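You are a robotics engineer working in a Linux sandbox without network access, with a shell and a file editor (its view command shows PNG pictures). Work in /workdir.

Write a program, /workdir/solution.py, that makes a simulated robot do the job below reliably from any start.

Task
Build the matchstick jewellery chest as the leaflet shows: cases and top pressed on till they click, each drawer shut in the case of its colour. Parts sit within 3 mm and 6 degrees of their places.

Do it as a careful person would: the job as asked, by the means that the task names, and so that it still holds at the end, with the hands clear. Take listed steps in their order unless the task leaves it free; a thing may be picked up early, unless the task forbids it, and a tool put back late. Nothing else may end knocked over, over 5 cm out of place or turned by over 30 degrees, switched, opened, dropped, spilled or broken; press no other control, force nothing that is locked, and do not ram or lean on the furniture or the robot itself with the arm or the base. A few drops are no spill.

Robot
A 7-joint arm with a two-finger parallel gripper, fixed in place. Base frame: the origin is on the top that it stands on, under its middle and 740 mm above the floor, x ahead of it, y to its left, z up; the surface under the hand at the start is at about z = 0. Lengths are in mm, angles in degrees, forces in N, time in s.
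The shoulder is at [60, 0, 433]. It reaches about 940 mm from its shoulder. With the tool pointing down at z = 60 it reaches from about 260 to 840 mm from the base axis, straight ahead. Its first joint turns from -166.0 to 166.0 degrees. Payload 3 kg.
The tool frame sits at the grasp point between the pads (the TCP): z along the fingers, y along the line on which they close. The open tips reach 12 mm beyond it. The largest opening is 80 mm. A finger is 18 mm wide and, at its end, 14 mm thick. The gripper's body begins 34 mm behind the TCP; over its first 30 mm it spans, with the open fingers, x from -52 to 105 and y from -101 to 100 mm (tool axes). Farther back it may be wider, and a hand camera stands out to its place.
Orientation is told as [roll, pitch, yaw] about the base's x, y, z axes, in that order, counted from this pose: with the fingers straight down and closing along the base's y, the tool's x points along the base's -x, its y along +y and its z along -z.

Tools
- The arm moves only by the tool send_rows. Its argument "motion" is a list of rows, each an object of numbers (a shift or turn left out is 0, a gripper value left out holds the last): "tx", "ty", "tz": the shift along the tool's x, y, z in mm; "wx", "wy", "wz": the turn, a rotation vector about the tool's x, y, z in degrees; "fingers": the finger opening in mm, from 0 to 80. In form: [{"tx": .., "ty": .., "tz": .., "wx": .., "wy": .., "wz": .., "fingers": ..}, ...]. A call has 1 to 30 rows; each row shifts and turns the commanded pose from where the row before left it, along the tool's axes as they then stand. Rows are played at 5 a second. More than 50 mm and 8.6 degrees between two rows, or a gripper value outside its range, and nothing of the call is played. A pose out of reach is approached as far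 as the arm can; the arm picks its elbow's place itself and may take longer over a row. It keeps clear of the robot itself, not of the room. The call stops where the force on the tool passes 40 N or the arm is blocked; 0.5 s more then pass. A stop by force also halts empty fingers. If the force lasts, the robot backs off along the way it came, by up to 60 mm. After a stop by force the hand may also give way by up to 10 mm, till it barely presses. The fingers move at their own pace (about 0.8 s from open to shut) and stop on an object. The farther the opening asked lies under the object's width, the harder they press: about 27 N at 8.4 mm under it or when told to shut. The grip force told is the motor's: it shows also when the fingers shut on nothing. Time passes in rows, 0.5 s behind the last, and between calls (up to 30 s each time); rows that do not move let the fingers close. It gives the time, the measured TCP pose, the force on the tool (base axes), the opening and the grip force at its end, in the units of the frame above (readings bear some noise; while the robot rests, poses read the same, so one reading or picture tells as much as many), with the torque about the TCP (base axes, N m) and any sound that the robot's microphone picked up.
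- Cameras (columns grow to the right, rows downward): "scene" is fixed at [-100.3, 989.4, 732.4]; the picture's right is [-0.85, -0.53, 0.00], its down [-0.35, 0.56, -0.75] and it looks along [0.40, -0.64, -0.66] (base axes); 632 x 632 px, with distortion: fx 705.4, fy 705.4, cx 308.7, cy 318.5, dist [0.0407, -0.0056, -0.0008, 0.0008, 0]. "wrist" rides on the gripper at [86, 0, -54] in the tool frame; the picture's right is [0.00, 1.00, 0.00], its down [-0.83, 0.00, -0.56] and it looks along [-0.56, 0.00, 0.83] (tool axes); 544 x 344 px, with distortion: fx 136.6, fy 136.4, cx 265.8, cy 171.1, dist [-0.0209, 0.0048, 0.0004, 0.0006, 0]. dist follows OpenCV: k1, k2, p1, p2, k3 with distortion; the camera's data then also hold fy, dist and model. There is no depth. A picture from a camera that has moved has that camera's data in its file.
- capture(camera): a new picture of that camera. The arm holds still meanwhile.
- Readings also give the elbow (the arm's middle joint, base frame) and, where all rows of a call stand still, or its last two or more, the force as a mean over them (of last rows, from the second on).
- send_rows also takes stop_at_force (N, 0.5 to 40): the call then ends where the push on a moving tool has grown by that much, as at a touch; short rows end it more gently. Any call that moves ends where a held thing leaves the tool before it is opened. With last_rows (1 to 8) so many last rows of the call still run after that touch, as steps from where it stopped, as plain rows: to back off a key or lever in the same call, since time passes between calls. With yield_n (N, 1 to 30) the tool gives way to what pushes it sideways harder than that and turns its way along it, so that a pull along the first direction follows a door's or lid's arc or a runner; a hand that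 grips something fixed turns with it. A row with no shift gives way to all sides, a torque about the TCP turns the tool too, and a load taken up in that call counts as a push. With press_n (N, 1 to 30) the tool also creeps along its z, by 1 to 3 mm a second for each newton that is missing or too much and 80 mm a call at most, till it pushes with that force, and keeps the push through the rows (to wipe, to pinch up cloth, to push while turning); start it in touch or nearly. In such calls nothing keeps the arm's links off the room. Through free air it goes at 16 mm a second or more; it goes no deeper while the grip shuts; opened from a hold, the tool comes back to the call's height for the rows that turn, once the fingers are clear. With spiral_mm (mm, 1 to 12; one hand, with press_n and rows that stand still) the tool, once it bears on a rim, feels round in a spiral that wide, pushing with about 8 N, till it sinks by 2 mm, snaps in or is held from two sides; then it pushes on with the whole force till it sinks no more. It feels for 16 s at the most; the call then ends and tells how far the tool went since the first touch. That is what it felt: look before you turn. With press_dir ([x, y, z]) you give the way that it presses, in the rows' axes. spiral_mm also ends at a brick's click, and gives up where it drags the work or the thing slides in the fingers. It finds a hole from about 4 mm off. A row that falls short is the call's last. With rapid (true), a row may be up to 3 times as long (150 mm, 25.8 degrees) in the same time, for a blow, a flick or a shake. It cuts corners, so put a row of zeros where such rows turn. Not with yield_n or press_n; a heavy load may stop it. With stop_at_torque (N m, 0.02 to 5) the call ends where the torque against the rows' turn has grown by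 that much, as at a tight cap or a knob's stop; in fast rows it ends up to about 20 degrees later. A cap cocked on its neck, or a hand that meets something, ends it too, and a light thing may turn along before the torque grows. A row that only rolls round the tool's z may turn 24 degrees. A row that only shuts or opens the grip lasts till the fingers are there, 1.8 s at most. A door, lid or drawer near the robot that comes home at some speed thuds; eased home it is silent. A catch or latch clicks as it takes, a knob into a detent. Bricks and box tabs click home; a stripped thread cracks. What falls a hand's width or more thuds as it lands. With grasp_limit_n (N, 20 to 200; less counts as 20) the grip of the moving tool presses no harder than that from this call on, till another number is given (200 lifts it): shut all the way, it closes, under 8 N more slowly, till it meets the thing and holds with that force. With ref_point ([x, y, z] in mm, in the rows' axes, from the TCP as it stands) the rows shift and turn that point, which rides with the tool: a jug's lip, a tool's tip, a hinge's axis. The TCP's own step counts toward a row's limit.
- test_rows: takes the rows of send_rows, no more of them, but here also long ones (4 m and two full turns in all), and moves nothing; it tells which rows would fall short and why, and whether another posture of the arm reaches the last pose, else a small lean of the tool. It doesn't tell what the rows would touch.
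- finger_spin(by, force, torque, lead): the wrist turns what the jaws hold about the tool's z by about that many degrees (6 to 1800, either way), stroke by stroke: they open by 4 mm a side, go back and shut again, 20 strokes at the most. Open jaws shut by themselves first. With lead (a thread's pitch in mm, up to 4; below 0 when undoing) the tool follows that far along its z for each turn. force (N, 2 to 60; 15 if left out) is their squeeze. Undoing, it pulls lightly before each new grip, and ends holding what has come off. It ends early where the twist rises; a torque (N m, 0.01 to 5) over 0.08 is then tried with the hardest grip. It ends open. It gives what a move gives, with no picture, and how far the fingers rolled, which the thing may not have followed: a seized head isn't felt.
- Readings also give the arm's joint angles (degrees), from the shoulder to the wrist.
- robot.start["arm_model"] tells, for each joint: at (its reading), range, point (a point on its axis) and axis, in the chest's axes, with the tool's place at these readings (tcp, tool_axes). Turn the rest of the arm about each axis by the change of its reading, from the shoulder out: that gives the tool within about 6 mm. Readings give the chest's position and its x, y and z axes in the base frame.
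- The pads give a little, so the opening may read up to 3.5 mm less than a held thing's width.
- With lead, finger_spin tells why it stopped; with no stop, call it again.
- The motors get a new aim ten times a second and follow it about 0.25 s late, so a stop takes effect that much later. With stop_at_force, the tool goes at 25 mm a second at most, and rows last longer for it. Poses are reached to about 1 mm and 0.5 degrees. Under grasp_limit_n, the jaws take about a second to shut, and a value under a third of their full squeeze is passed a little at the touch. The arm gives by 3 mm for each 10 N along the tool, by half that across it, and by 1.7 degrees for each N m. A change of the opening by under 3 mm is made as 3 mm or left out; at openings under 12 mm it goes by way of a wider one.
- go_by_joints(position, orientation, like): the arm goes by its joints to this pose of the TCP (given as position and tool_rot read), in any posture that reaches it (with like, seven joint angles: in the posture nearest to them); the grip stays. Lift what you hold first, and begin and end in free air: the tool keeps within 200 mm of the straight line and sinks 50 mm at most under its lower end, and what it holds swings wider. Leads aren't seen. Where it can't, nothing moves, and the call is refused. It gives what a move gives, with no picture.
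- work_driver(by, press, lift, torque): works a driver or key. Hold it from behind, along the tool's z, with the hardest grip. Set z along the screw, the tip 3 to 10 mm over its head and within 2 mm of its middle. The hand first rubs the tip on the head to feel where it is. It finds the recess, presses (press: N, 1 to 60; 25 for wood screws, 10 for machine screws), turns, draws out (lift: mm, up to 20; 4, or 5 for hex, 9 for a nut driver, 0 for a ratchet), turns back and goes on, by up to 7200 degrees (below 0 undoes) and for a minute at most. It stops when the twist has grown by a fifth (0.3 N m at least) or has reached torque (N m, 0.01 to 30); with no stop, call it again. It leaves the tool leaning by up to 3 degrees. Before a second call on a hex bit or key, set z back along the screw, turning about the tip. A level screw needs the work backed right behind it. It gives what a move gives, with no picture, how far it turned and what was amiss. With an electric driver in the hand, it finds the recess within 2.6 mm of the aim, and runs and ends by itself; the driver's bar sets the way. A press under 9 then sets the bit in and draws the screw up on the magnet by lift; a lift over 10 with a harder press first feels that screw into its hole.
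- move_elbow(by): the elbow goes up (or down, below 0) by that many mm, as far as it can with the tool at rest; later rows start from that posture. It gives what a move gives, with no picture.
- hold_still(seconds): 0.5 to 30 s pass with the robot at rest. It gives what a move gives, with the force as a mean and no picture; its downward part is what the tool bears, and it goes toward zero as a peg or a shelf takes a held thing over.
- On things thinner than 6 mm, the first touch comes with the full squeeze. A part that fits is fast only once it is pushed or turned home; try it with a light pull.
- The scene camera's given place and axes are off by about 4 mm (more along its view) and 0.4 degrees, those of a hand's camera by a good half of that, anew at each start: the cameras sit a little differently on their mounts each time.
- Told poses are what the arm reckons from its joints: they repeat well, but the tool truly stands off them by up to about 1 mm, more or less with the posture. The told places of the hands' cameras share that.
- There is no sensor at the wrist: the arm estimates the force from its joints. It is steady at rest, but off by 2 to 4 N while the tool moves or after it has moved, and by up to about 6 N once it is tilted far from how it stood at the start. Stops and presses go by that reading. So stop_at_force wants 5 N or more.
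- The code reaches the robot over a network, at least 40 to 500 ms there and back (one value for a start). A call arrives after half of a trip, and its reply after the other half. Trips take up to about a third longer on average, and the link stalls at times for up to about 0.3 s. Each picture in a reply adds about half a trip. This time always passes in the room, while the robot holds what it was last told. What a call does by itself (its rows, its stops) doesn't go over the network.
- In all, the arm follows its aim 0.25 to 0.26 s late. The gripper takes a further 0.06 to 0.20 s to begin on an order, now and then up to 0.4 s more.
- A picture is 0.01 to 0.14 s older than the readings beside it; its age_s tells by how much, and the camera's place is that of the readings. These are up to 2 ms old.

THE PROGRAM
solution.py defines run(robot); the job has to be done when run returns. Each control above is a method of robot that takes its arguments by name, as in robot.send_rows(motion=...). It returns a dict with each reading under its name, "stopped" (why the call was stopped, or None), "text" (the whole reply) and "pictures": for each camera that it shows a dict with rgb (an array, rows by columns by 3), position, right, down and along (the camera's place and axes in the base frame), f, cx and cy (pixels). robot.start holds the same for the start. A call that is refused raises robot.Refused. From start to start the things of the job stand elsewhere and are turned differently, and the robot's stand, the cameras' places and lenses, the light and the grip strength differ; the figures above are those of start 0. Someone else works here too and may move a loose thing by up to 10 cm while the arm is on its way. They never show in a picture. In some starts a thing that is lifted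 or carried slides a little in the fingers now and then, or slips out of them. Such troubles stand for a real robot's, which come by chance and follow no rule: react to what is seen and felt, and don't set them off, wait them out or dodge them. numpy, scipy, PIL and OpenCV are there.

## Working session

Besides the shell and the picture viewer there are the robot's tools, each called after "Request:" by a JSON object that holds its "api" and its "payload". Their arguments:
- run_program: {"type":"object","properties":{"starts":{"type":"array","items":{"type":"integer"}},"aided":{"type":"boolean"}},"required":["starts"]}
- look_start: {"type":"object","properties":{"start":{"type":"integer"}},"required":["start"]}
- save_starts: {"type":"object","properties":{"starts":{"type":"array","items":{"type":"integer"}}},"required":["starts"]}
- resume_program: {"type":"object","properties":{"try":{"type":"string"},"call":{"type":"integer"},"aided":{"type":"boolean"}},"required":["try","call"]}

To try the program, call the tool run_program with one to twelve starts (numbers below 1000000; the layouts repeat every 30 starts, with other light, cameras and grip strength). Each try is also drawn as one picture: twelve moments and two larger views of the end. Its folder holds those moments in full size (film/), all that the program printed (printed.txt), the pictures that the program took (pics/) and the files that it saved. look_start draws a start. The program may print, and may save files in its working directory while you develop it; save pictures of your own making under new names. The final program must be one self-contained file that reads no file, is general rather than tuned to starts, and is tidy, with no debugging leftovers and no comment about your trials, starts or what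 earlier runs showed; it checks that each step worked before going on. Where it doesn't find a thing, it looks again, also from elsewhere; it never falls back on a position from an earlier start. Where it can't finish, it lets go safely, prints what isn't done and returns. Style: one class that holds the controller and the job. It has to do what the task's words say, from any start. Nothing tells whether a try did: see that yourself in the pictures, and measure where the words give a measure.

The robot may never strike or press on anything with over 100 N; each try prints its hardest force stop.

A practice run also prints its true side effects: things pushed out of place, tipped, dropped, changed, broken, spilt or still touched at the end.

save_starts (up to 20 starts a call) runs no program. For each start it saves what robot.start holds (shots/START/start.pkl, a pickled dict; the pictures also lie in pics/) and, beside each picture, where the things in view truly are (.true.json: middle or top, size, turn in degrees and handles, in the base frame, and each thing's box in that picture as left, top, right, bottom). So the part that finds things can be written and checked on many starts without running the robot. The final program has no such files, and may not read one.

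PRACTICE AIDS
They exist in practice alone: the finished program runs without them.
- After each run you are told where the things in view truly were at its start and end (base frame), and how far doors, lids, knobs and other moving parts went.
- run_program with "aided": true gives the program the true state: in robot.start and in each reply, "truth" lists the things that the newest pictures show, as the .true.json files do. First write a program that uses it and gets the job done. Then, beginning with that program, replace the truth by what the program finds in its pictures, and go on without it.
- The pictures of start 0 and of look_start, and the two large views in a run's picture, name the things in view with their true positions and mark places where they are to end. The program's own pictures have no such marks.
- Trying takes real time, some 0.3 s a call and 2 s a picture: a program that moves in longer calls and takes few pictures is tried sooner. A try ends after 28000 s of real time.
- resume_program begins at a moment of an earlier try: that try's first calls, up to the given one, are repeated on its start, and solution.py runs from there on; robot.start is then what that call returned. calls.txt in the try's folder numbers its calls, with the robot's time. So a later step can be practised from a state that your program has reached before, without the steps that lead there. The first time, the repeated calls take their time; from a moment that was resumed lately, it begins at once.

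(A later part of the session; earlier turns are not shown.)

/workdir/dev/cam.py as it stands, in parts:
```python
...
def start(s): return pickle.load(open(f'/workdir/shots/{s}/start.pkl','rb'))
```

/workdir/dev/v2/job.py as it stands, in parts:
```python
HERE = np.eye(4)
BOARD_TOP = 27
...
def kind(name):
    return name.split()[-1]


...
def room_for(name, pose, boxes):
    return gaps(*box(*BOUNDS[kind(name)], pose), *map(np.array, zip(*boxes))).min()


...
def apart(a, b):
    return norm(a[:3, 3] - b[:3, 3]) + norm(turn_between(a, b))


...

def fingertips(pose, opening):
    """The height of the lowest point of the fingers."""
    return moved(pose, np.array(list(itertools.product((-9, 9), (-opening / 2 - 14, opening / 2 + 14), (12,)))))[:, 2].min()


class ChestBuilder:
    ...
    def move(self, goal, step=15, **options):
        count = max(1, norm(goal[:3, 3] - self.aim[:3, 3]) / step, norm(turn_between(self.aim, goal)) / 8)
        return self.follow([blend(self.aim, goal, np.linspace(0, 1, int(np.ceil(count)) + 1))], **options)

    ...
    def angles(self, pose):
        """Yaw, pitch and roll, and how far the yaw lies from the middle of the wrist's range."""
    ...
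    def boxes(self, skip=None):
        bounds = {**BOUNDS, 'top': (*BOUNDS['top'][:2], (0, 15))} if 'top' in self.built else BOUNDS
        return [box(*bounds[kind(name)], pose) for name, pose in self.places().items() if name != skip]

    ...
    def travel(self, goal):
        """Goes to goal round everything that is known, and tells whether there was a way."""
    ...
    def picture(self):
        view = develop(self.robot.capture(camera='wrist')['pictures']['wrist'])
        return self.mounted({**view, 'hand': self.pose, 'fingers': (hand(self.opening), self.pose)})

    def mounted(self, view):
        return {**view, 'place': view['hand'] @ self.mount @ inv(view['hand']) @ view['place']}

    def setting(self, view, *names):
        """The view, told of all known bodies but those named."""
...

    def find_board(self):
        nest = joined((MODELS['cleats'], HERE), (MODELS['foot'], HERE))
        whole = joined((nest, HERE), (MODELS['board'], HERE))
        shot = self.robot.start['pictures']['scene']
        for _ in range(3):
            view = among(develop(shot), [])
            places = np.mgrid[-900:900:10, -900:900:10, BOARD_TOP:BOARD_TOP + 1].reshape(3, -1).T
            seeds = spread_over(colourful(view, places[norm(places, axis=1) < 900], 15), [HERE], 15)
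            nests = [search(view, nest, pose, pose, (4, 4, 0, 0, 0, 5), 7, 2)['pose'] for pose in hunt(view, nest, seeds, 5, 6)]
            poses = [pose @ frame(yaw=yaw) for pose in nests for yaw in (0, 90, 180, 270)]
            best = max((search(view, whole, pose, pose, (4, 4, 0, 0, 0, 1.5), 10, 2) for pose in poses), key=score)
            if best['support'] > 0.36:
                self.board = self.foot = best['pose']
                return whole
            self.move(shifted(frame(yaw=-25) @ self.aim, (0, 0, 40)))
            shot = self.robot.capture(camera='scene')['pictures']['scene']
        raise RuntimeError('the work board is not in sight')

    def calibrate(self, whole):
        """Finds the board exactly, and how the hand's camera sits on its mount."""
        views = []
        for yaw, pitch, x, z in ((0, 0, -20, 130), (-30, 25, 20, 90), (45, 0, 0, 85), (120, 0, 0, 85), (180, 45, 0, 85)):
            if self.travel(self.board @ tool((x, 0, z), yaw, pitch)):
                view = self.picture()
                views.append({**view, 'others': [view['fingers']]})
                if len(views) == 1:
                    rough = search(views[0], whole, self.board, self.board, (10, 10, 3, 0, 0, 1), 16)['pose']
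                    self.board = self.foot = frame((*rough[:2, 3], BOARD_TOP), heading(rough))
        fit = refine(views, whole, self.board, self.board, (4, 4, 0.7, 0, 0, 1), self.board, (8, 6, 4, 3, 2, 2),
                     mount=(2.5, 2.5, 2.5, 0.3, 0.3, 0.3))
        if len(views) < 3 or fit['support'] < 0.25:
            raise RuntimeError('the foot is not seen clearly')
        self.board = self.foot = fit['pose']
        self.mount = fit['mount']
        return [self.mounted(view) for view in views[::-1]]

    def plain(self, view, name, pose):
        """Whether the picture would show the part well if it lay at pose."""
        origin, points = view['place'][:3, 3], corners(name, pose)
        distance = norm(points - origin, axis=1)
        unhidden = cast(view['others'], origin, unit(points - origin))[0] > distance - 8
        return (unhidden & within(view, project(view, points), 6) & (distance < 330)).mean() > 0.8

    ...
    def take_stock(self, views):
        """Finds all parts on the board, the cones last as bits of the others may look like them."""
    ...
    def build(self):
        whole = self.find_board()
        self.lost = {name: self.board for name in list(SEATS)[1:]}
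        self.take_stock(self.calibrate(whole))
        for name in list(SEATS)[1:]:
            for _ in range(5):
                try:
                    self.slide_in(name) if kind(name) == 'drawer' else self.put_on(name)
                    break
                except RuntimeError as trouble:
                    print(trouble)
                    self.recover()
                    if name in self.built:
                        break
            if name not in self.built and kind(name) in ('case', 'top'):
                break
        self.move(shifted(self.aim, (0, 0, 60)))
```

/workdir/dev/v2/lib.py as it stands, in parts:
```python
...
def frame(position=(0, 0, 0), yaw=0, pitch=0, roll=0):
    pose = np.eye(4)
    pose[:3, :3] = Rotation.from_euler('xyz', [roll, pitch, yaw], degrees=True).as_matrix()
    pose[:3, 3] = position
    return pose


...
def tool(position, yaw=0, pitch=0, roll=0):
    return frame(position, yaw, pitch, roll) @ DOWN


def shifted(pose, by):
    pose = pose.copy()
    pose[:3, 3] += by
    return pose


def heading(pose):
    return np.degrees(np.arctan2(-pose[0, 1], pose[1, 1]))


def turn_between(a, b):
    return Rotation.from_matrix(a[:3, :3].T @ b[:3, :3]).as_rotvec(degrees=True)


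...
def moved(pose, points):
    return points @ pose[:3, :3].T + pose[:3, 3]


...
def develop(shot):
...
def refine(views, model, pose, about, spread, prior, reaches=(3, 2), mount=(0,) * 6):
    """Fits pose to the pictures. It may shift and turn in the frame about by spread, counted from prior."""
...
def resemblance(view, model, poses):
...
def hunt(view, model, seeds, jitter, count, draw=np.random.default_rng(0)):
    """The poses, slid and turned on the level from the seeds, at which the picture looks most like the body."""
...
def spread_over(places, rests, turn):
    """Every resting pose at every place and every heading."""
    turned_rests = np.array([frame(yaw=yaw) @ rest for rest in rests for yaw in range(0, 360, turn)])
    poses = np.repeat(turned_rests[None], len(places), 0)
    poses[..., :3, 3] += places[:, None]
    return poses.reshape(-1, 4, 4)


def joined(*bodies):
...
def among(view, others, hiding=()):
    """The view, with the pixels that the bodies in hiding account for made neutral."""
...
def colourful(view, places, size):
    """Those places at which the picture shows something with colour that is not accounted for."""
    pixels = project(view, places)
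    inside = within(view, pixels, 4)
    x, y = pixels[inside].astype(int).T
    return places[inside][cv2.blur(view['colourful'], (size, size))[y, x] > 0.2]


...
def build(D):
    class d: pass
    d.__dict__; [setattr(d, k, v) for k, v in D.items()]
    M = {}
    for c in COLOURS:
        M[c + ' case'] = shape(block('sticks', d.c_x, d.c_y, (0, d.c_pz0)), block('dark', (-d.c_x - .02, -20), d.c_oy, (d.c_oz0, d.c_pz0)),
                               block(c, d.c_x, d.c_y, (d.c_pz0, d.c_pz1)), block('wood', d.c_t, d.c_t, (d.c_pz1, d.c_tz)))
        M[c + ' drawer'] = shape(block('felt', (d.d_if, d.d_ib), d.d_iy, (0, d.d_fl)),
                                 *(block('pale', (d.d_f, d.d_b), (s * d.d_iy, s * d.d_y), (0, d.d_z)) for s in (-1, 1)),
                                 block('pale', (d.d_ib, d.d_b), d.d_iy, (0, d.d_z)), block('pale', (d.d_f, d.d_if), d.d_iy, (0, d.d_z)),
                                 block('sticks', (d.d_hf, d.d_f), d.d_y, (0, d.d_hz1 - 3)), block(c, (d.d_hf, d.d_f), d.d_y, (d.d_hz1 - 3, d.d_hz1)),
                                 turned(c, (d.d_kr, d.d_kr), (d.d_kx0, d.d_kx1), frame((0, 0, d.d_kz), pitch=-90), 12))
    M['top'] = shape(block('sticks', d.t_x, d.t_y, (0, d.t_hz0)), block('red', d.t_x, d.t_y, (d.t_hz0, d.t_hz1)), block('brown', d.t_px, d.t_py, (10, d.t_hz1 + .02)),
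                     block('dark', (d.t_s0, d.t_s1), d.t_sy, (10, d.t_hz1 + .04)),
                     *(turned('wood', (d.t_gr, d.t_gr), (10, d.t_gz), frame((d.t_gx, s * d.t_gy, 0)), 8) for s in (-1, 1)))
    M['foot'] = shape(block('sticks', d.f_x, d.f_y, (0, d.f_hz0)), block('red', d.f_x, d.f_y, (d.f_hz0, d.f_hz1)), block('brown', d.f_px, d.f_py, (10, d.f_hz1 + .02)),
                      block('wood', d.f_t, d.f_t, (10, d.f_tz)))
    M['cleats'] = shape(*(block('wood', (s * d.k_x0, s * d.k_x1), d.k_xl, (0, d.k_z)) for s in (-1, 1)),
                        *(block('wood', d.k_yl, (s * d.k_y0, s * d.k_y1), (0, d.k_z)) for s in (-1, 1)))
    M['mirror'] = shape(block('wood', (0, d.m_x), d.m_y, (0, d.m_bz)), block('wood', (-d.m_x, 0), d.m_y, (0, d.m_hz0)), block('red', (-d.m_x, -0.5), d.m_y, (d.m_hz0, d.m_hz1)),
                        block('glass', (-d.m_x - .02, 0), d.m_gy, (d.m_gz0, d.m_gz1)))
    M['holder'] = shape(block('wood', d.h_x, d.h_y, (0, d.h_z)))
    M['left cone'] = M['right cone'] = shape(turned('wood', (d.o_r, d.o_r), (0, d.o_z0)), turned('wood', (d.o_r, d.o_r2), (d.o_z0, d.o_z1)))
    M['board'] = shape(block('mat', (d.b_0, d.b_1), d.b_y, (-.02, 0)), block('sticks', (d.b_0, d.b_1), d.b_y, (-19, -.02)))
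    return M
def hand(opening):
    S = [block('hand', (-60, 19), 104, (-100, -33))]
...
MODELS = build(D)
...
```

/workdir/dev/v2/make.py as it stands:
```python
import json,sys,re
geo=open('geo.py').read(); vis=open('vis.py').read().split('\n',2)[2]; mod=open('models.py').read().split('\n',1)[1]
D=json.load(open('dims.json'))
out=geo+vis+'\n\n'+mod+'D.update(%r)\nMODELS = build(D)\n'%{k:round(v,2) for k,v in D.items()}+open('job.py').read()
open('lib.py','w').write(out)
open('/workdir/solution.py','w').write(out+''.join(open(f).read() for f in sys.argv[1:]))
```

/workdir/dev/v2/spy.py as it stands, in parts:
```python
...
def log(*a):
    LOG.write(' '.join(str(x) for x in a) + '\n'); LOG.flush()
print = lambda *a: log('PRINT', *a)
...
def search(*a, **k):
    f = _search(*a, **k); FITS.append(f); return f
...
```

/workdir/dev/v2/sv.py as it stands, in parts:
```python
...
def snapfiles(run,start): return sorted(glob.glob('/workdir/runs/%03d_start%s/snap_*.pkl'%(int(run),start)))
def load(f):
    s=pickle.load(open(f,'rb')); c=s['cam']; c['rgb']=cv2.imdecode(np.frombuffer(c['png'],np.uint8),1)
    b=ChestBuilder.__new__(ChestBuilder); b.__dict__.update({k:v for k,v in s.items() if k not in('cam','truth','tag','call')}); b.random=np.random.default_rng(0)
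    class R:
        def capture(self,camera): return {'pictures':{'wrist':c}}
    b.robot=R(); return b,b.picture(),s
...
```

View /workdir/tmp/a.png

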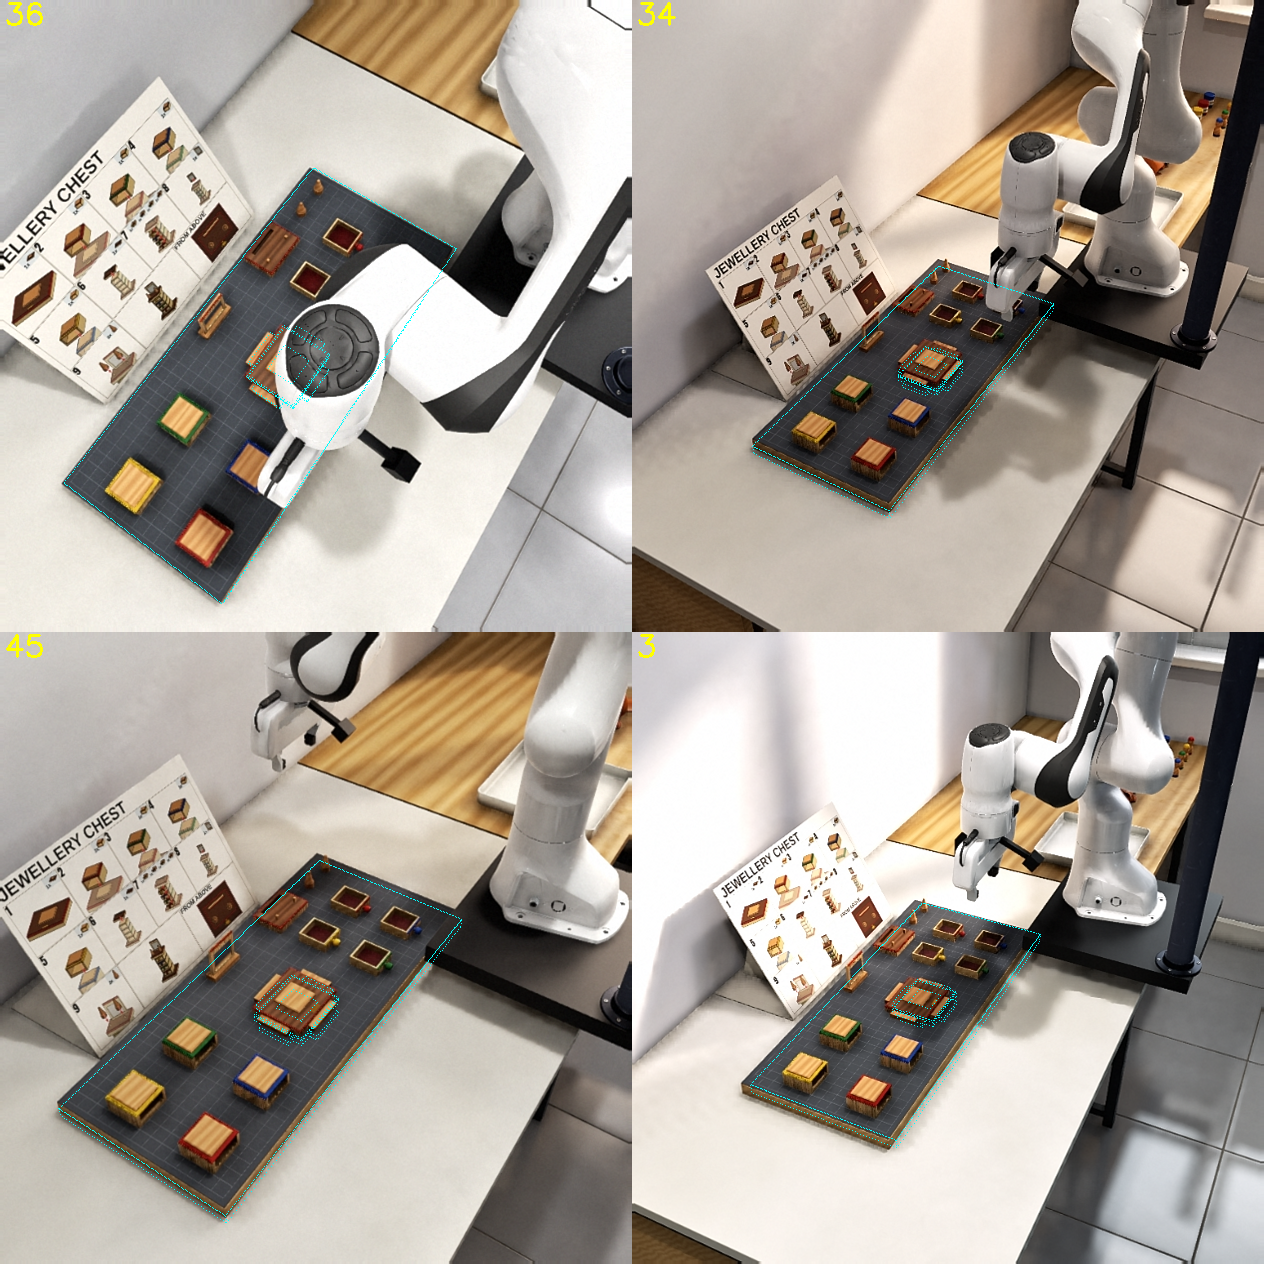

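```bash
cd /workdir/dev/v2; python - <<'EOF'
s=open('job.py').read()
a=s.index("    def find_board(self):"); b=s.index("    def plain(self, view, name, pose):")
new='''    def find_board(self):
        """Finds the board roughly, with the arm drawn back and aside where that is needed to see it."""
        places = np.mgrid[-900:900:10, -900:900:10, BOARD_TOP:BOARD_TOP + 1].reshape(3, -1).T
        bearing = np.degrees(np.arctan2(self.pose[1, 3], self.pose[0, 3]))
        for turn, camera in ((None, 'scene'), (0, 'scene'), (-25, 'scene'), (0, 'wrist'), (25, 'wrist'), (-25, 'wrist')):
            if turn is not None:
                self.move(frame(yaw=bearing + turn) @ tool((400, 0, 420), 0, -20))
            view = among(develop(self.robot.capture(camera=camera)['pictures'][camera]), [])
            self.board = self.foot = spot_board(view, places[norm(places, axis=1) < 900], 0.36)
            if self.board is not None:
                return
        raise RuntimeError('the work board is not in sight')

    def calibrate(self):
        """Finds the board exactly, and how the hand's camera sits on its mount."""
        views, found = [], False
        for yaw, pitch, x, z in ((0, 0, -20, 130), (-30, 25, 20, 90), (45, 0, 0, 85), (120, 0, 0, 85), (180, 45, 0, 85)):
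            if self.travel(self.board @ tool((x, 0, z), yaw, pitch)):
                view = self.picture()
                views.append(among(view, [view['fingers']]))
                if not found:
                    near = moved(self.board, np.mgrid[-48:49:6, -48:49:6, 0:1].reshape(3, -1).T)
                    board = spot_board(views[-1], near, 0.25, self.board)
                    found = board is not None
                    self.board = self.foot = board if found else self.board
        fit = refine(views, MODELS['bench'], self.board, self.board, (4, 4, 0.7, 0, 0, 1), self.board, (8, 6, 4, 3, 2, 2),
                     mount=(2.5, 2.5, 2.5, 0.3, 0.3, 0.3))
        if len(views) < 3 or fit['support'] < 0.25:
            raise RuntimeError('the foot is not seen clearly')
        self.board = self.foot = fit['pose']
        self.mount = fit['mount']
        return [self.mounted(view) for view in views[::-1]]

'''
s=s[:a]+new+s[b:]
s=s.replace('''def fingertips(pose, opening):''','''def spot_board(view, places, support, rough=None):
    """The board's pose, found by the foot in its cleats at one of the places, or None."""
    nest = MODELS['nest']
    seeds = spread_over(colourful(view, places, 15), [HERE], 15)
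    nests = [search(view, nest, pose, pose, (4, 4, 0, 0, 0, 5), 7, 2)['pose'] for pose in hunt(view, nest, seeds, 5, 6)]
    poses = [pose @ frame(yaw=yaw) for pose in nests for yaw in (0, 90, 180, 270)]
    fits = [search(view, MODELS['bench'], pose, pose, (6, 6, 6, 0.5, 0.5, 2), 10, 2)
            for pose in poses if rough is None or norm(turn_between(pose, rough)) < 20]
    poses = [fit['pose'] for fit in sorted(fits, key=score) if fit['support'] > support]
    return frame((*poses[-1][:2, 3], BOARD_TOP), heading(poses[-1])) if poses else None


def fingertips(pose, opening):''')
s=s.replace('''        whole = self.find_board()
''','''        self.find_board()
''').replace("self.take_stock(self.calibrate(whole))","self.take_stock(self.calibrate())")
open('job.py','w').write(s)
m=open('models.py').read()
m=m.replace("    return M\n","    M['nest'] = joined((M['cleats'], np.eye(4)), (M['foot'], np.eye(4)))\n    M['bench'] = joined((M['nest'], np.eye(4)), (M['board'], np.eye(4)))\n    return M\n")
open('models.py','w').write(m)
p=open('spy.py').read()
p=p.replace("def calibrate(self, whole):\n        r = super().calibrate(whole);","def calibrate(self):\n        r = super().calibrate();")
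open('spy.py','w').write(p)
EOF
python make.py spy.py
cat > tb.py <<'EOF'
import sys,pickle,json,time,os
import lib
from lib import *
F=[]; _s=lib.search
def s2(v,m,*a,**k):
    f=_s(v,m,*a,**k)
    if m is MODELS['bench']: F.append(f)
    return f
lib.search=s2
def one(st):
    s=pickle.load(open('/workdir/shots/%s/start.pkl'%st,'rb')); tr=[]
    for k in (st,int(st)%30):
      for c in ('scene','wrist'): tr+=json.load(open('/workdir/shots/%s/pics/000_%s.true.json'%(k,c)))['things']
    f=[t for t in tr if t['name']=='chest foot']
    true=frame((*f[0]['centre'][:2],27),f[0]['yaw']+90) if f else np.eye(4)
    line=str(st)
    for cam in ('scene','wrist'):
        F.clear(); view = among(develop(s['pictures'][cam]), [])
        places = np.mgrid[-900:900:10, -900:900:10, BOARD_TOP:BOARD_TOP + 1].reshape(3, -1).T
        b=spot_board(view,places[norm(places, axis=1) < 900],0)
        if b is None: line+=' | none'; continue
        best=max(F,key=score); wrong=[f['support'] for f in F if apart(f['pose'],best['pose'])>60]
        line+=' | %.2f e%.0f a%.1f (next %.2f)'%(best['support'],norm((b-true)[:3,3]),norm(turn_between(b,true)),max(wrong or [0]))
    return line
if __name__=='__main__':
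    from multiprocessing import Pool
    sts=sys.argv[1:] or sorted(os.listdir('/workdir/shots'),key=int)
    for l in Pool(2).imap(one,sts): print(l,flush=True)
EOF
export OMP_NUM_THREADS=1; timeout 570 python tb.py
```

```text
0 | 0.64 e3 a0.0 (next 0.34) | 0.73 e4 a0.1 (next 0.46)
1 | 0.67 e8 a0.2 (next 0.34) | 0.75 e5 a0.1 (next 0.31)
2 | 0.67 e4 a0.0 (next 0.32) | 0.76 e1 a0.0 (next 0.49)
3 | 0.69 e17 a0.3 (next 0.34) | 0.54 e5 a0.2 (next 0.26)
4 | 0.67 e10 a0.4 (next 0.30) | 0.64 e1 a0.3 (next 0.29)
5 | 0.68 e6 a0.1 (next 0.32) | 0.82 e1 a0.3 (next 0.54)
6 | 0.72 e5 a0.2 (next 0.37) | 0.59 e2 a0.4 (next 0.27)
7 | 0.69 e9 a0.4 (next 0.32) | 0.71 e4 a0.0 (next 0.27)
8 | 0.70 e11 a0.4 (next 0.35) | 0.62 e3 a0.1 (next 0.27)
9 | 0.73 e9 a0.3 (next 0.39) | 0.82 e4 a0.3 (next 0.24)
10 | 0.64 e7 a0.1 (next 0.32) | 0.73 e2 a0.2 (next 0.46)
11 | 0.65 e14 a0.2 (next 0.30) | 0.59 e5 a0.2 (next 0.27)
12 | 0.61 e6 a0.1 (next 0.28) | 0.73 e3 a0.1 (next 0.47)
13 | 0.71 e9 a0.2 (next 0.32) | 0.75 e3 a0.0 (next 0.47)
14 | 0.73 e5 a0.2 (next 0.34) | 0.51 e3 a0.0 (next 0.25)
15 | 0.61 e5 a0.0 (next 0.30) | 0.13 e201 a173.7 (next 0.12)
16 | 0.66 e9 a0.4 (next 0.34) | 0.85 e4 a0.1 (next 0.38)
17 | 0.66 e507 a0.2 (next 0.31) | 0.56 e511 a0.1 (next 0.30)
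18 | 0.68 e8 a0.0 (next 0.37) | 0.58 e2 a0.1 (next 0.28)
19 | 0.70 e4 a0.3 (next 0.36) | 0.17 e200 a90.4 (next 0.12)
20 | 0.71 e512 a0.3 (next 0.34) | 0.14 e519 a90.5 (next 0.12)
21 | 0.65 e490 a0.6 (next 0.31) | 0.25 e493 a3.5 (next 0.19)
22 | 0.67 e480 a0.3 (next 0.29) | 0.13 e439 a90.3 (next 0.09)
23 | 0.67 e5 a0.1 (next 0.32) | 0.55 e7 a0.6 (next 0.24)
24 | 0.73 e7 a0.4 (next 0.37) | 0.71 e2 a0.0 (next 0.46)
25 | 0.61 e511 a0.3 (next 0.31) | 0.15 e482 a90.2 (next 0.13)
26 | 0.72 e4 a0.3 (next 0.33) | 0.61 e4 a0.4 (next 0.17)
27 | 0.65 e4 a0.4 (next 0.30) | 0.12 e196 a89.9 (next 0.10)
28 | 0.68 e11 a0.2 (next 0.35) | 0.62 e3 a0.0 (next 0.28)
29 | 0.58 e8 a0.4 (next 0.35) | 0.44 e4 a0.3 (next 0.20)
30 | 0.66 e2 a0.2 (next 0.39) | 0.57 e5 a0.1 (next 0.26)
31 | 0.68 e6 a0.1 (next 0.33) | 0.80 e4 a0.1 (next 0.36)
32 | 0.69 e6 a0.8 (next 0.32) | 0.69 e4 a0.4 (next 0.42)
33 | 0.71 e6 a0.3 (next 0.36) | 0.81 e1 a0.1 (next 0.32)
34 | 0.66 e9 a0.1 (next 0.30) | 0.64 e4 a0.1 (next 0.31)
35 | 0.58 e3 a0.4 (next 0.30) | 0.49 e7 a0.5 (next 0.22)
36 | 0.20 e230 a89.9 (next 0.13) | 0.66 e1 a0.3 (next 0.30)
37 | 0.68 e7 a0.1 (next 0.31) | 0.74 e5 a0.1 (next 0.26)
38 | 0.60 e13 a0.6 (next 0.28) | 0.44 e6 a0.0 (next 0.21)
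39 | 0.70 e3 a0.4 (next 0.32) | 0.78 e3 a0.3 (next 0.25)
40 | 0.63 e11 a0.0 (next 0.28) | 0.57 e2 a0.1 (next 0.23)
41 | 0.65 e7 a0.1 (next 0.30) | 0.67 e3 a0.1 (next 0.40)
42 | 0.68 e8 a0.1 (next 0.34) | 0.61 e1 a0.2 (next 0.31)
43 | 0.63 e15 a0.2 (next 0.30) | 0.15 e225 a89.9 (next 0.14)
44 | 0.71 e4 a0.2 (next 0.34) | 0.59 e2 a0.3 (next 0.28)
45 | 0.59 e7 a0.3 (next 0.30) | 0.76 e2 a0.1 (next 0.30)
46 | 0.69 e2 a0.3 (next 0.36) | 0.70 e3 a0.0 (next 0.30)
47 | 0.66 e6 a0.1 (next 0.30) | 0.64 e6 a0.2 (next 0.29)
48 | 0.70 e8 a0.4 (next 0.34) | 0.58 e6 a0.3 (next 0.26)
49 | 0.71 e6 a0.0 (next 0.35) | 0.14 e646 a1.7 (next 0.13)
50 | 0.67 e8 a0.2 (next 0.33) | 0.56 e4 a0.3 (next 0.26)
51 | 0.65 e486 a0.1 (next 0.31) | 0.67 e487 a0.2 (next 0.36)
52 | 0.65 e11 a0.4 (next 0.29) | 0.79 e3 a0.4 (next 0.49)
53 | 0.61 e2 a0.2 (next 0.28) | 0.78 e1 a0.2 (next 0.37)
54 | 0.67 e3 a0.3 (next 0.33) | 0.76 e1 a0.1 (next 0.50)
55 | 0.65 e6 a0.3 (next 0.36) | 0.76 e1 a0.3 (next 0.42)
56 | 0.67 e6 a0.1 (next 0.34) | 0.80 e4 a0.3 (next 0.27)
57 | 0.66 e4 a0.2 (next 0.34) | 0.67 e1 a0.1 (next 0.29)
58 | 0.70 e4 a0.2 (next 0.34) | 0.58 e5 a0.4 (next 0.38)
59 | 0.65 e5 a0.2 (next 0.32) | 0.61 e4 a0.2 (next 0.44)
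61 | 0.65 e5 a0.0 (next 0.26) | 0.65 e2 a0.0 (next 0.31)
67 | 0.68 e9 a0.1 (next 0.35) | 0.62 e7 a0.3 (next 0.30)
69 | 0.71 e10 a0.4 (next 0.34) | 0.55 e1 a0.0 (next 0.24)
75 | 0.68 e4 a0.3 (next 0.35) | 0.85 e2 a0.1 (next 0.38)
86 | 0.60 e2 a0.3 (next 0.30) | 0.18 e325 a131.9 (next 0.15)
91 | 0.63 e6 a0.1 (next 0.30) | 0.83 e3 a0.1 (next 0.38)
97 | 0.68 e3 a0.3 (next 0.33) | 0.76 e4 a0.2 (next 0.32)
105 | 0.65 e5 a0.1 (next 0.30) | 0.58 e2 a0.1 (next 0.28)
135 | 0.64 e2 a0.1 (next 0.31) | 0.75 e5 a0.3 (next 0.42)
165 | 0.63 e8 a0.1 (next 0.29) | 0.72 e3 a0.2 (next 0.52)
```

```bash
cd /workdir/dev/v2; python - <<'EOF'
s=open('job.py').read()
old=s[s.index("        for turn, camera in ((None, 'scene')"):s.index("        raise RuntimeError('the work board is not in sight')")]
new='''        for turn, camera in itertools.product((None, 0, -25, 25), ('scene', 'wrist')):
            if turn is not None:
                self.move(frame(yaw=bearing + turn) @ tool((400, 0, 420), 0, -20))
            view = among(develop(self.robot.capture(camera=camera)['pictures'][camera]), [])
            self.board = self.foot = spot_board(view, places[norm(places, axis=1) < 900], 0.45)
            if self.board is not None:
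                return
'''
s=s.replace(old,new).replace("near, 0.25, self.board)","near, 0.35, self.board)")
open('job.py','w').write(s)
EOF
python make.py spy.py
cat > th.py <<'EOF'
import sys,re
from sv import *
def one(a):
    run,st=a; fs=snapfiles(run,st); out=[]; rng=np.random.default_rng(1)
    hov=re.findall(r'hover (\d+) (\w+(?: (?:case|drawer|cone))?) ',open('/workdir/runs/%03d_start%s/log.txt'%(run,st)).read())
    for k,name in hov[:19 if st!=11 else 6]:
        b,v,s=load(fs[int(k)]); pose=b.loose[name]; near=b.setting(v,name); model=MODELS[name]
        def ev(pose):
            level=frame(moved(pose,model['middle']),heading(pose))
            f=search(near,model,pose,level,(3,3,.3,0,0,0 if kind(name)=='cone' else 5),7,2)
            return resemblance(near,model,pose[None])[0],resemblance(near,model,f['pose'][None])[0],f['support'],apart(f['pose'],pose)
        t=ev(pose)
        del b.loose[name]; near=b.setting(v,name); b.loose[name]=pose
        gone=[]
        while len(gone)<4:
            a=rng.uniform(0,6.28); p=shifted(pose,rng.uniform(45,100)*np.array([np.cos(a),np.sin(a),0]))
            q=(inv(b.board)@p)[:2,3]
            if room_for(name,p,b.boxes(name))>0 and -100<q[0]<160 and abs(q[1])<320: gone.append(ev(p))
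        g=np.max(gone,0)
        out.append((kind(name),st,k,*t,*g[:3]))
    return out
if __name__=='__main__':
    from multiprocessing import Pool
    R=sum(Pool(2).map(one,[(27,6),(28,2),(28,11),(28,10),(28,1),(28,9)]),[])
    for kd in ('case','top','drawer','mirror','cone'):
        r=[x for x in R if x[0]==kd]
        if not r: continue
        A=np.array([x[3:] for x in r]); print(kd,len(r),'there min',np.sort(A[:,:3],0)[:3].T.round(2).tolist(),'moved max',np.sort(A[:,3])[-3:].round(1),'gone max',A[:,4:].max(0).round(2))
    for x in R:
        if x[0] in('top','mirror'): print(x[:3],np.round(x[3:],2))
EOF
export OMP_NUM_THREADS=1; timeout 570 python th.py
```

```text
case 24 there min [[0.72, 0.73, 0.76], [0.75, 0.79, 0.79], [0.29, 0.36, 0.36]] moved max [1.9 2.1 5. ] gone max [0.43 0.44 0.23]
top 7 there min [[0.57, 0.59, 0.69], [0.55, 0.58, 0.71], [0.17, 0.17, 0.37]] moved max [1.4 1.4 1.8] gone max [0.4  0.42 0.13]
drawer 38 there min [[0.2, 0.56, 0.61], [0.2, 0.56, 0.62], [0.09, 0.57, 0.59]] moved max [2.  2.1 2.5] gone max [0.42 0.42 0.28]
mirror 5 there min [[0.55, 0.56, 0.57], [0.55, 0.56, 0.57], [0.4, 0.46, 0.47]] moved max [1.2 1.4 2.1] gone max [0.42 0.43 0.25]
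cone 12 there min [[0.69, 0.84, 0.86], [0.84, 0.85, 0.88], [0.57, 0.58, 0.62]] moved max [1.2 1.2 7.6] gone max [0.46 0.45 0.11]
('top', 6, '25') [0.74 0.74 0.53 1.06 0.38 0.4  0.11]
('mirror', 6, '63') [0.58 0.57 0.47 0.43 0.27 0.27 0.12]
('top', 2, '24') [0.74 0.76 0.39 1.42 0.4  0.41 0.08]
('mirror', 2, '58') [0.57 0.57 0.46 1.41 0.42 0.42 0.25]
('top', 11, '26') [0.57 0.55 0.17 1.78 0.38 0.38 0.06]
('top', 11, '28') [0.59 0.58 0.17 1.16 0.3  0.34 0.06]
('top', 10, '25') [0.69 0.71 0.37 1.45 0.37 0.39 0.09]
('mirror', 10, '68') [0.55 0.56 0.4  1.23 0.4  0.41 0.23]
('top', 1, '25') [0.76 0.79 0.5  0.99 0.36 0.42 0.13]
('mirror', 1, '59') [0.56 0.59 0.51 1.06 0.34 0.43 0.18]
('top', 9, '26') [0.77 0.76 0.52 0.47 0.37 0.39 0.09]
('mirror', 9, '62') [0.57 0.55 0.47 2.11 0.28 0.28 0.12]
```

```bash
cd /workdir/dev/v2; export OMP_NUM_THREADS=1; sed -n '/^take blue case/,/^take top/p' /workdir/runs/028_start2/log.txt | cut -c1-170; grep -n "snap" /workdir/runs/028_start2/calls.txt | head; python - <<'EOF'
from sv import *
fs=snapfiles(28,2)
for k in (19,20,21,22,23):
    b,v,s=load(fs[k]); t=[t for t in s['truth'] if t['name']=='blue drawer case']
    print(k,s['tag'],s['call'],b.pose[:3,3].round(1),np.round(b.angles(b.pose),1),t and (t[0]['centre'],t[0]['tilt'],t[0]['yaw']), b.held and (b.pose@b.in_hand@[0,0,17,1]).round(1))
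EOF
python sv.py 28 2 "[20,21]" 1 2 1 && echo ok
```

```text
take blue case [ 0.  0. 21.] [ -0.   -0.    0.  119.6] #77 t140
 hover 15 blue case 1.33/0.52 err [-0.2 -1.6  0.1] a-0 t0/0 
  held 16 [ 0.2 -0.8  0.2  0.1] 42.2/0.62 44.8/0.65 err [-0.3 -1.   0.1] a0 t0/0
  chest 16 [-0.1  0.2  0.1 -0.3] 34.4/0.42 37.1/0.44 
  held 17 [-0.2  0.  -0.  -0. ] 41.9/0.62 44.4/0.65 err [-0.7 -1.6  0.7] a1 t0/0
  chest 17 [-0.1  0.3  0.2 -0.4] 42.6/0.48 45.1/0.50 
  pushed True [0.2 0.1 0.1] 6N
  chest 18 [ 0.5  0.6  0.1 -0.6] 66.4/0.52 65.9/0.51 
PLACED blue case 18 [-0.1  0.  -0.2 -0.1  0.3 -0.1] 0.63 err [ 0.2 -1.5  0.3] a0 t0/0 #105 t184
take yellow case [ 0.  0. 27.] [  0.4 -10.   13.  113.7] #105 t184
 hover 19 yellow case 1.41/0.58 err [-0.2 -1.5 -0.1] a-0 t0/0 
  SLID 20 [ -5.2  -1.2  10.7 -14.6] 2.1/0.17 5.1/0.21 6.1/0.21 BAD [-3.6 -1.2 10.4] a1 t14/11
  chest 20 [ 0.6  0.5  0.  -0.5] 48.3/0.46 47.8/0.46 
  SLID 21 [ 0.4 -0.1 -9.   0.8] 18.0/0.34 41.9/0.63 42.0/0.64 err [-0.8 -2.   1. ] a0 t1/1
  chest 21 [ 0.5  0.5  0.2 -0.6] 44.1/0.47 42.6/0.47 
  held 22 [ 0.3  0.5  0.1 -0.1] 41.9/0.63 42.1/0.64 err [-0.  -1.5  0.8] a0 t0/0
  LEANS 0.8 22 [ 0.5 -0.   5.9 -0.8] 28.4/0.36 39.3/0.44 BAD [ 0.2 -2.1 -2. ] a-1 t1/0
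  pushed False [-0.1  0.3  0.6] 11N
  pushed False [0.5 0.7 0.4] 24N
  PRESSED False 34N
  chest 23 [ 0.5  0.9  0.2 -0.4] 81.1/0.56 81.6/0.56 
PLACED yellow case 23 [-0.1  0.  -0.1 -0.   0.3 -0.2] 0.68 err [ 0.2 -1.1  0.5] a0 t0/0 #161 t268
take top [ 0.  0. 15.] [90.  -0.   0.   4.2] #161 t268
19 take 109 [367.8 753.   92.5] [  0.  -10.1  13.1 113.9] ([287.0, 475.0, 118.0], 0, -91.0) None
20 bring 118 [287.2 473.1 185.5] [ -0.7  -9.8  -0.2 113.7] ([287.0, 475.0, 118.0], 0, -91.0) [286.8 473.1 174.4   1. ]
21 line_up 122 [289.5 475.3 157.3] [ -0.9   4.5   0.  108.5] ([288.0, 475.0, 118.0], 0, -91.0) [286.8 474.1 157.9   1. ]
22 line_up 126 [288.9 474.3 165.1] [-8.000e-01  4.100e+00  1.000e-01  1.086e+02] ([287.0, 475.0, 126.0], 0, -91.0) [286.7 473.  156.8   1. ]
23 see_placed 161 [287.1 473.7 185.5] [-8.000e-01 -1.000e-01 -2.000e-01  1.102e+02] ([287.0, 475.0, 118.0], 0, -90.0) None
ok
```

View /workdir/tmp/a.png

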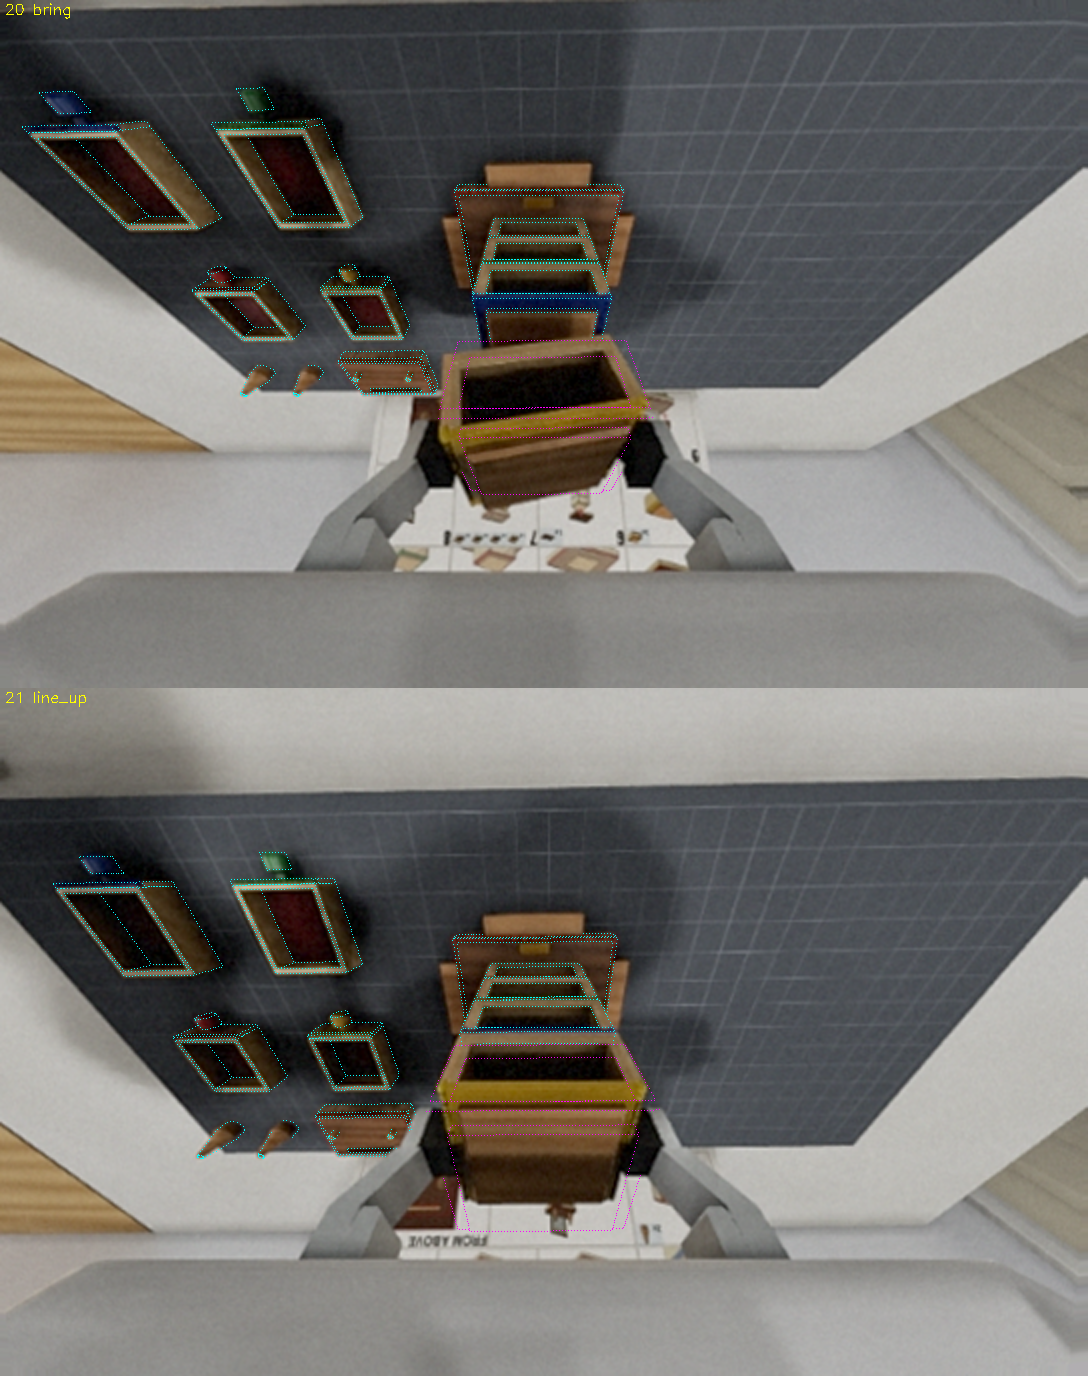

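```bash
cd /workdir/dev/v2; export OMP_NUM_THREADS=1; sed -n '/^take left cone/,$p' /workdir/runs/028_start1/log.txt | cut -c1-150; python - <<'EOF'
from sv import *
fs=snapfiles(28,2)
for k in (16,20,21,22):
    b,v,s=load(fs[k]); print(k,b.opening)
EOF
python sv.py 28 1 "[64,65,66,69,70,71,72,73,76]" 3 4 1 "(212,140,322,260)" && echo ok
```

```text
take left cone [-1.5 -0.  18. ] [124.4  40.    0.   30.6] #377 t574
 hover 63 left cone 1.61/0.65 err [-0.6 -1.2 -1. ] a0 t0/0 
  held 64 [ 0.   0.1  0.  -0. ] -0.4/0.07 0.6/0.26 0.6/0.20 err [ 1.3  0.2 -1.1] a0 t0/1
  chest 64 [-0.2 -0.1 -0.1  0.7] 11.8/0.45 11.9/0.45 
  SLID 65 [ 1.8  1.7 -0.7  1.7] -0.3/0.08 0.4/0.21 1.1/0.30 err [-0.4 -1.5 -0.9] a0 t2/1
  chest 65 [-0.2 -0.3 -0.   0.6] 12.3/0.46 12.1/0.49 
  held 66 [-0.2  0.  -0.  -0. ] 1.1/0.30 1.1/0.29 1.0/0.30 BAD [-0.2 -2.  -1.7] a0 t0/2
  chest 66 [ 0.4 -0.2  0.   0.3] 13.6/0.40 13.7/0.41 
  pushed False [-0.1  0.5 -0.2] 8N
  chest 67 [ 0.1 -0.3 -0.1  0.4] 12.1/0.39 13.1/0.43 
PLACED left cone 67 [-0.2  0.3  0.   0.   0.   0. ] 0.57 err [-0.4 -2.2 -1.2] a0 t0/0 #412 t623
take right cone [-1.5  0.  18. ] [94.4 40.   0.  10.3] #412 t623
 hover 68 right cone 1.51/0.62 err [-0.6 -1.1 -1.1] a0 t0/0 
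  held 69 [ 0.4 -0.6  0.  -0. ] 0.0/0.15 0.6/0.26 0.7/0.26 err [ 0.8  0.7 -1.2] a0 t0/0
  chest 69 [-0.4  0.2 -0.1  0.8] 12.7/0.47 13.4/0.50 
  held 70 [ 0.1 -0.4  0.  -0. ] -0.2/0.12 0.4/0.23 0.5/0.26 err [ 0.5  0.8 -0.7] a0 t0/0
  chest 70 [-0.3  0.  -0.2  0.5] 14.8/0.50 18.4/0.57 
  pushed False [-0.7  0.3 10.3] 10N
  held 71 [ 0.2 -0.4  0.  -0. ] -0.2/0.12 0.1/0.16 0.3/0.21 err [ 1.2  1.4 -0.5] a0 t0/0
  chest 71 [-0.3  0.  -0.2  0.5] 12.7/0.50 14.0/0.52 
  pushed False [-0.5  0.3 10.4] 8N
  SLID 72 [ 3.3 -0.5  3.1 -9.3] 0.0/0.16 0.5/0.23 1.5/0.40 BAD [-2.7  2.6  1.9] a0 t9/0
  chest 72 [-0.5  0.1 -0.2  0.4] 14.7/0.48 15.5/0.50 
PRINT the right cone cannot be lined up with its seat
  SLID 73 [-0.2 -0.4 -0.2 -4.4] 1.2/0.37 2.4/0.53 2.3/0.53 BAD [-2.4  2.5  1.9] a0 t4/9
take right cone [-1.5  0.  18. ] [120.  40.   0.  10.] #455 t688
 hover 74 right cone 1.56/0.58 err [-1.1 -1.1 -1.1] a0 t0/0 
  held 75 [ 0.2 -0.2  0.   0. ] 0.1/0.17 0.7/0.27 1.1/0.34 err [ 0.6 -0.  -0.2] a0 t0/0
  chest 75 [-0.8  0.4 -0.1  0.2] 9.7/0.39 12.5/0.47 
  held 76 [ 0.2  0.1  0.  -0. ] 0.0/0.15 0.6/0.29 0.7/0.31 err [ 0.4 -0.2 -0.7] a0 t0/0
  chest 76 [-0.4  0.1 -0.2  0. ] 13.2/0.47 14.8/0.51 
  pushed False [0.  0.6 8.5] 8N
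  SLID 77 [1.5 1.4 0.1 1.9] 0.1/0.16 1.1/0.30 1.5/0.38 err [-0.8 -0.8 -0.2] a0 t2/2
  chest 77 [-0.3 -0.3 -0.1 -0.2] 13.8/0.49 15.3/0.52 
  held 78 [-0.1  0.5 -0.  -0. ] 1.3/0.33 1.5/0.37 err [-1.1 -2.  -0.1] a0 t0/0
  chest 78 [-0.1 -0.4 -0.1 -0.1] 9.9/0.37 10.0/0.37 
  pushed False [ 0.1 -0.3  0.7] 8N
  chest 79 [ 0.1 -0.  -0.1 -0. ] 11.8/0.40 10.8/0.37 
PLACED right cone 79 [-0.2 -0.6  0.  -0.  -0.   0. ] 0.54 err [-1.  -1.4 -1.3] a0 t0/0 #496 t737
END cpu 123
16 58.1
20 59.6
21 57.4
22 57.4
ok
```

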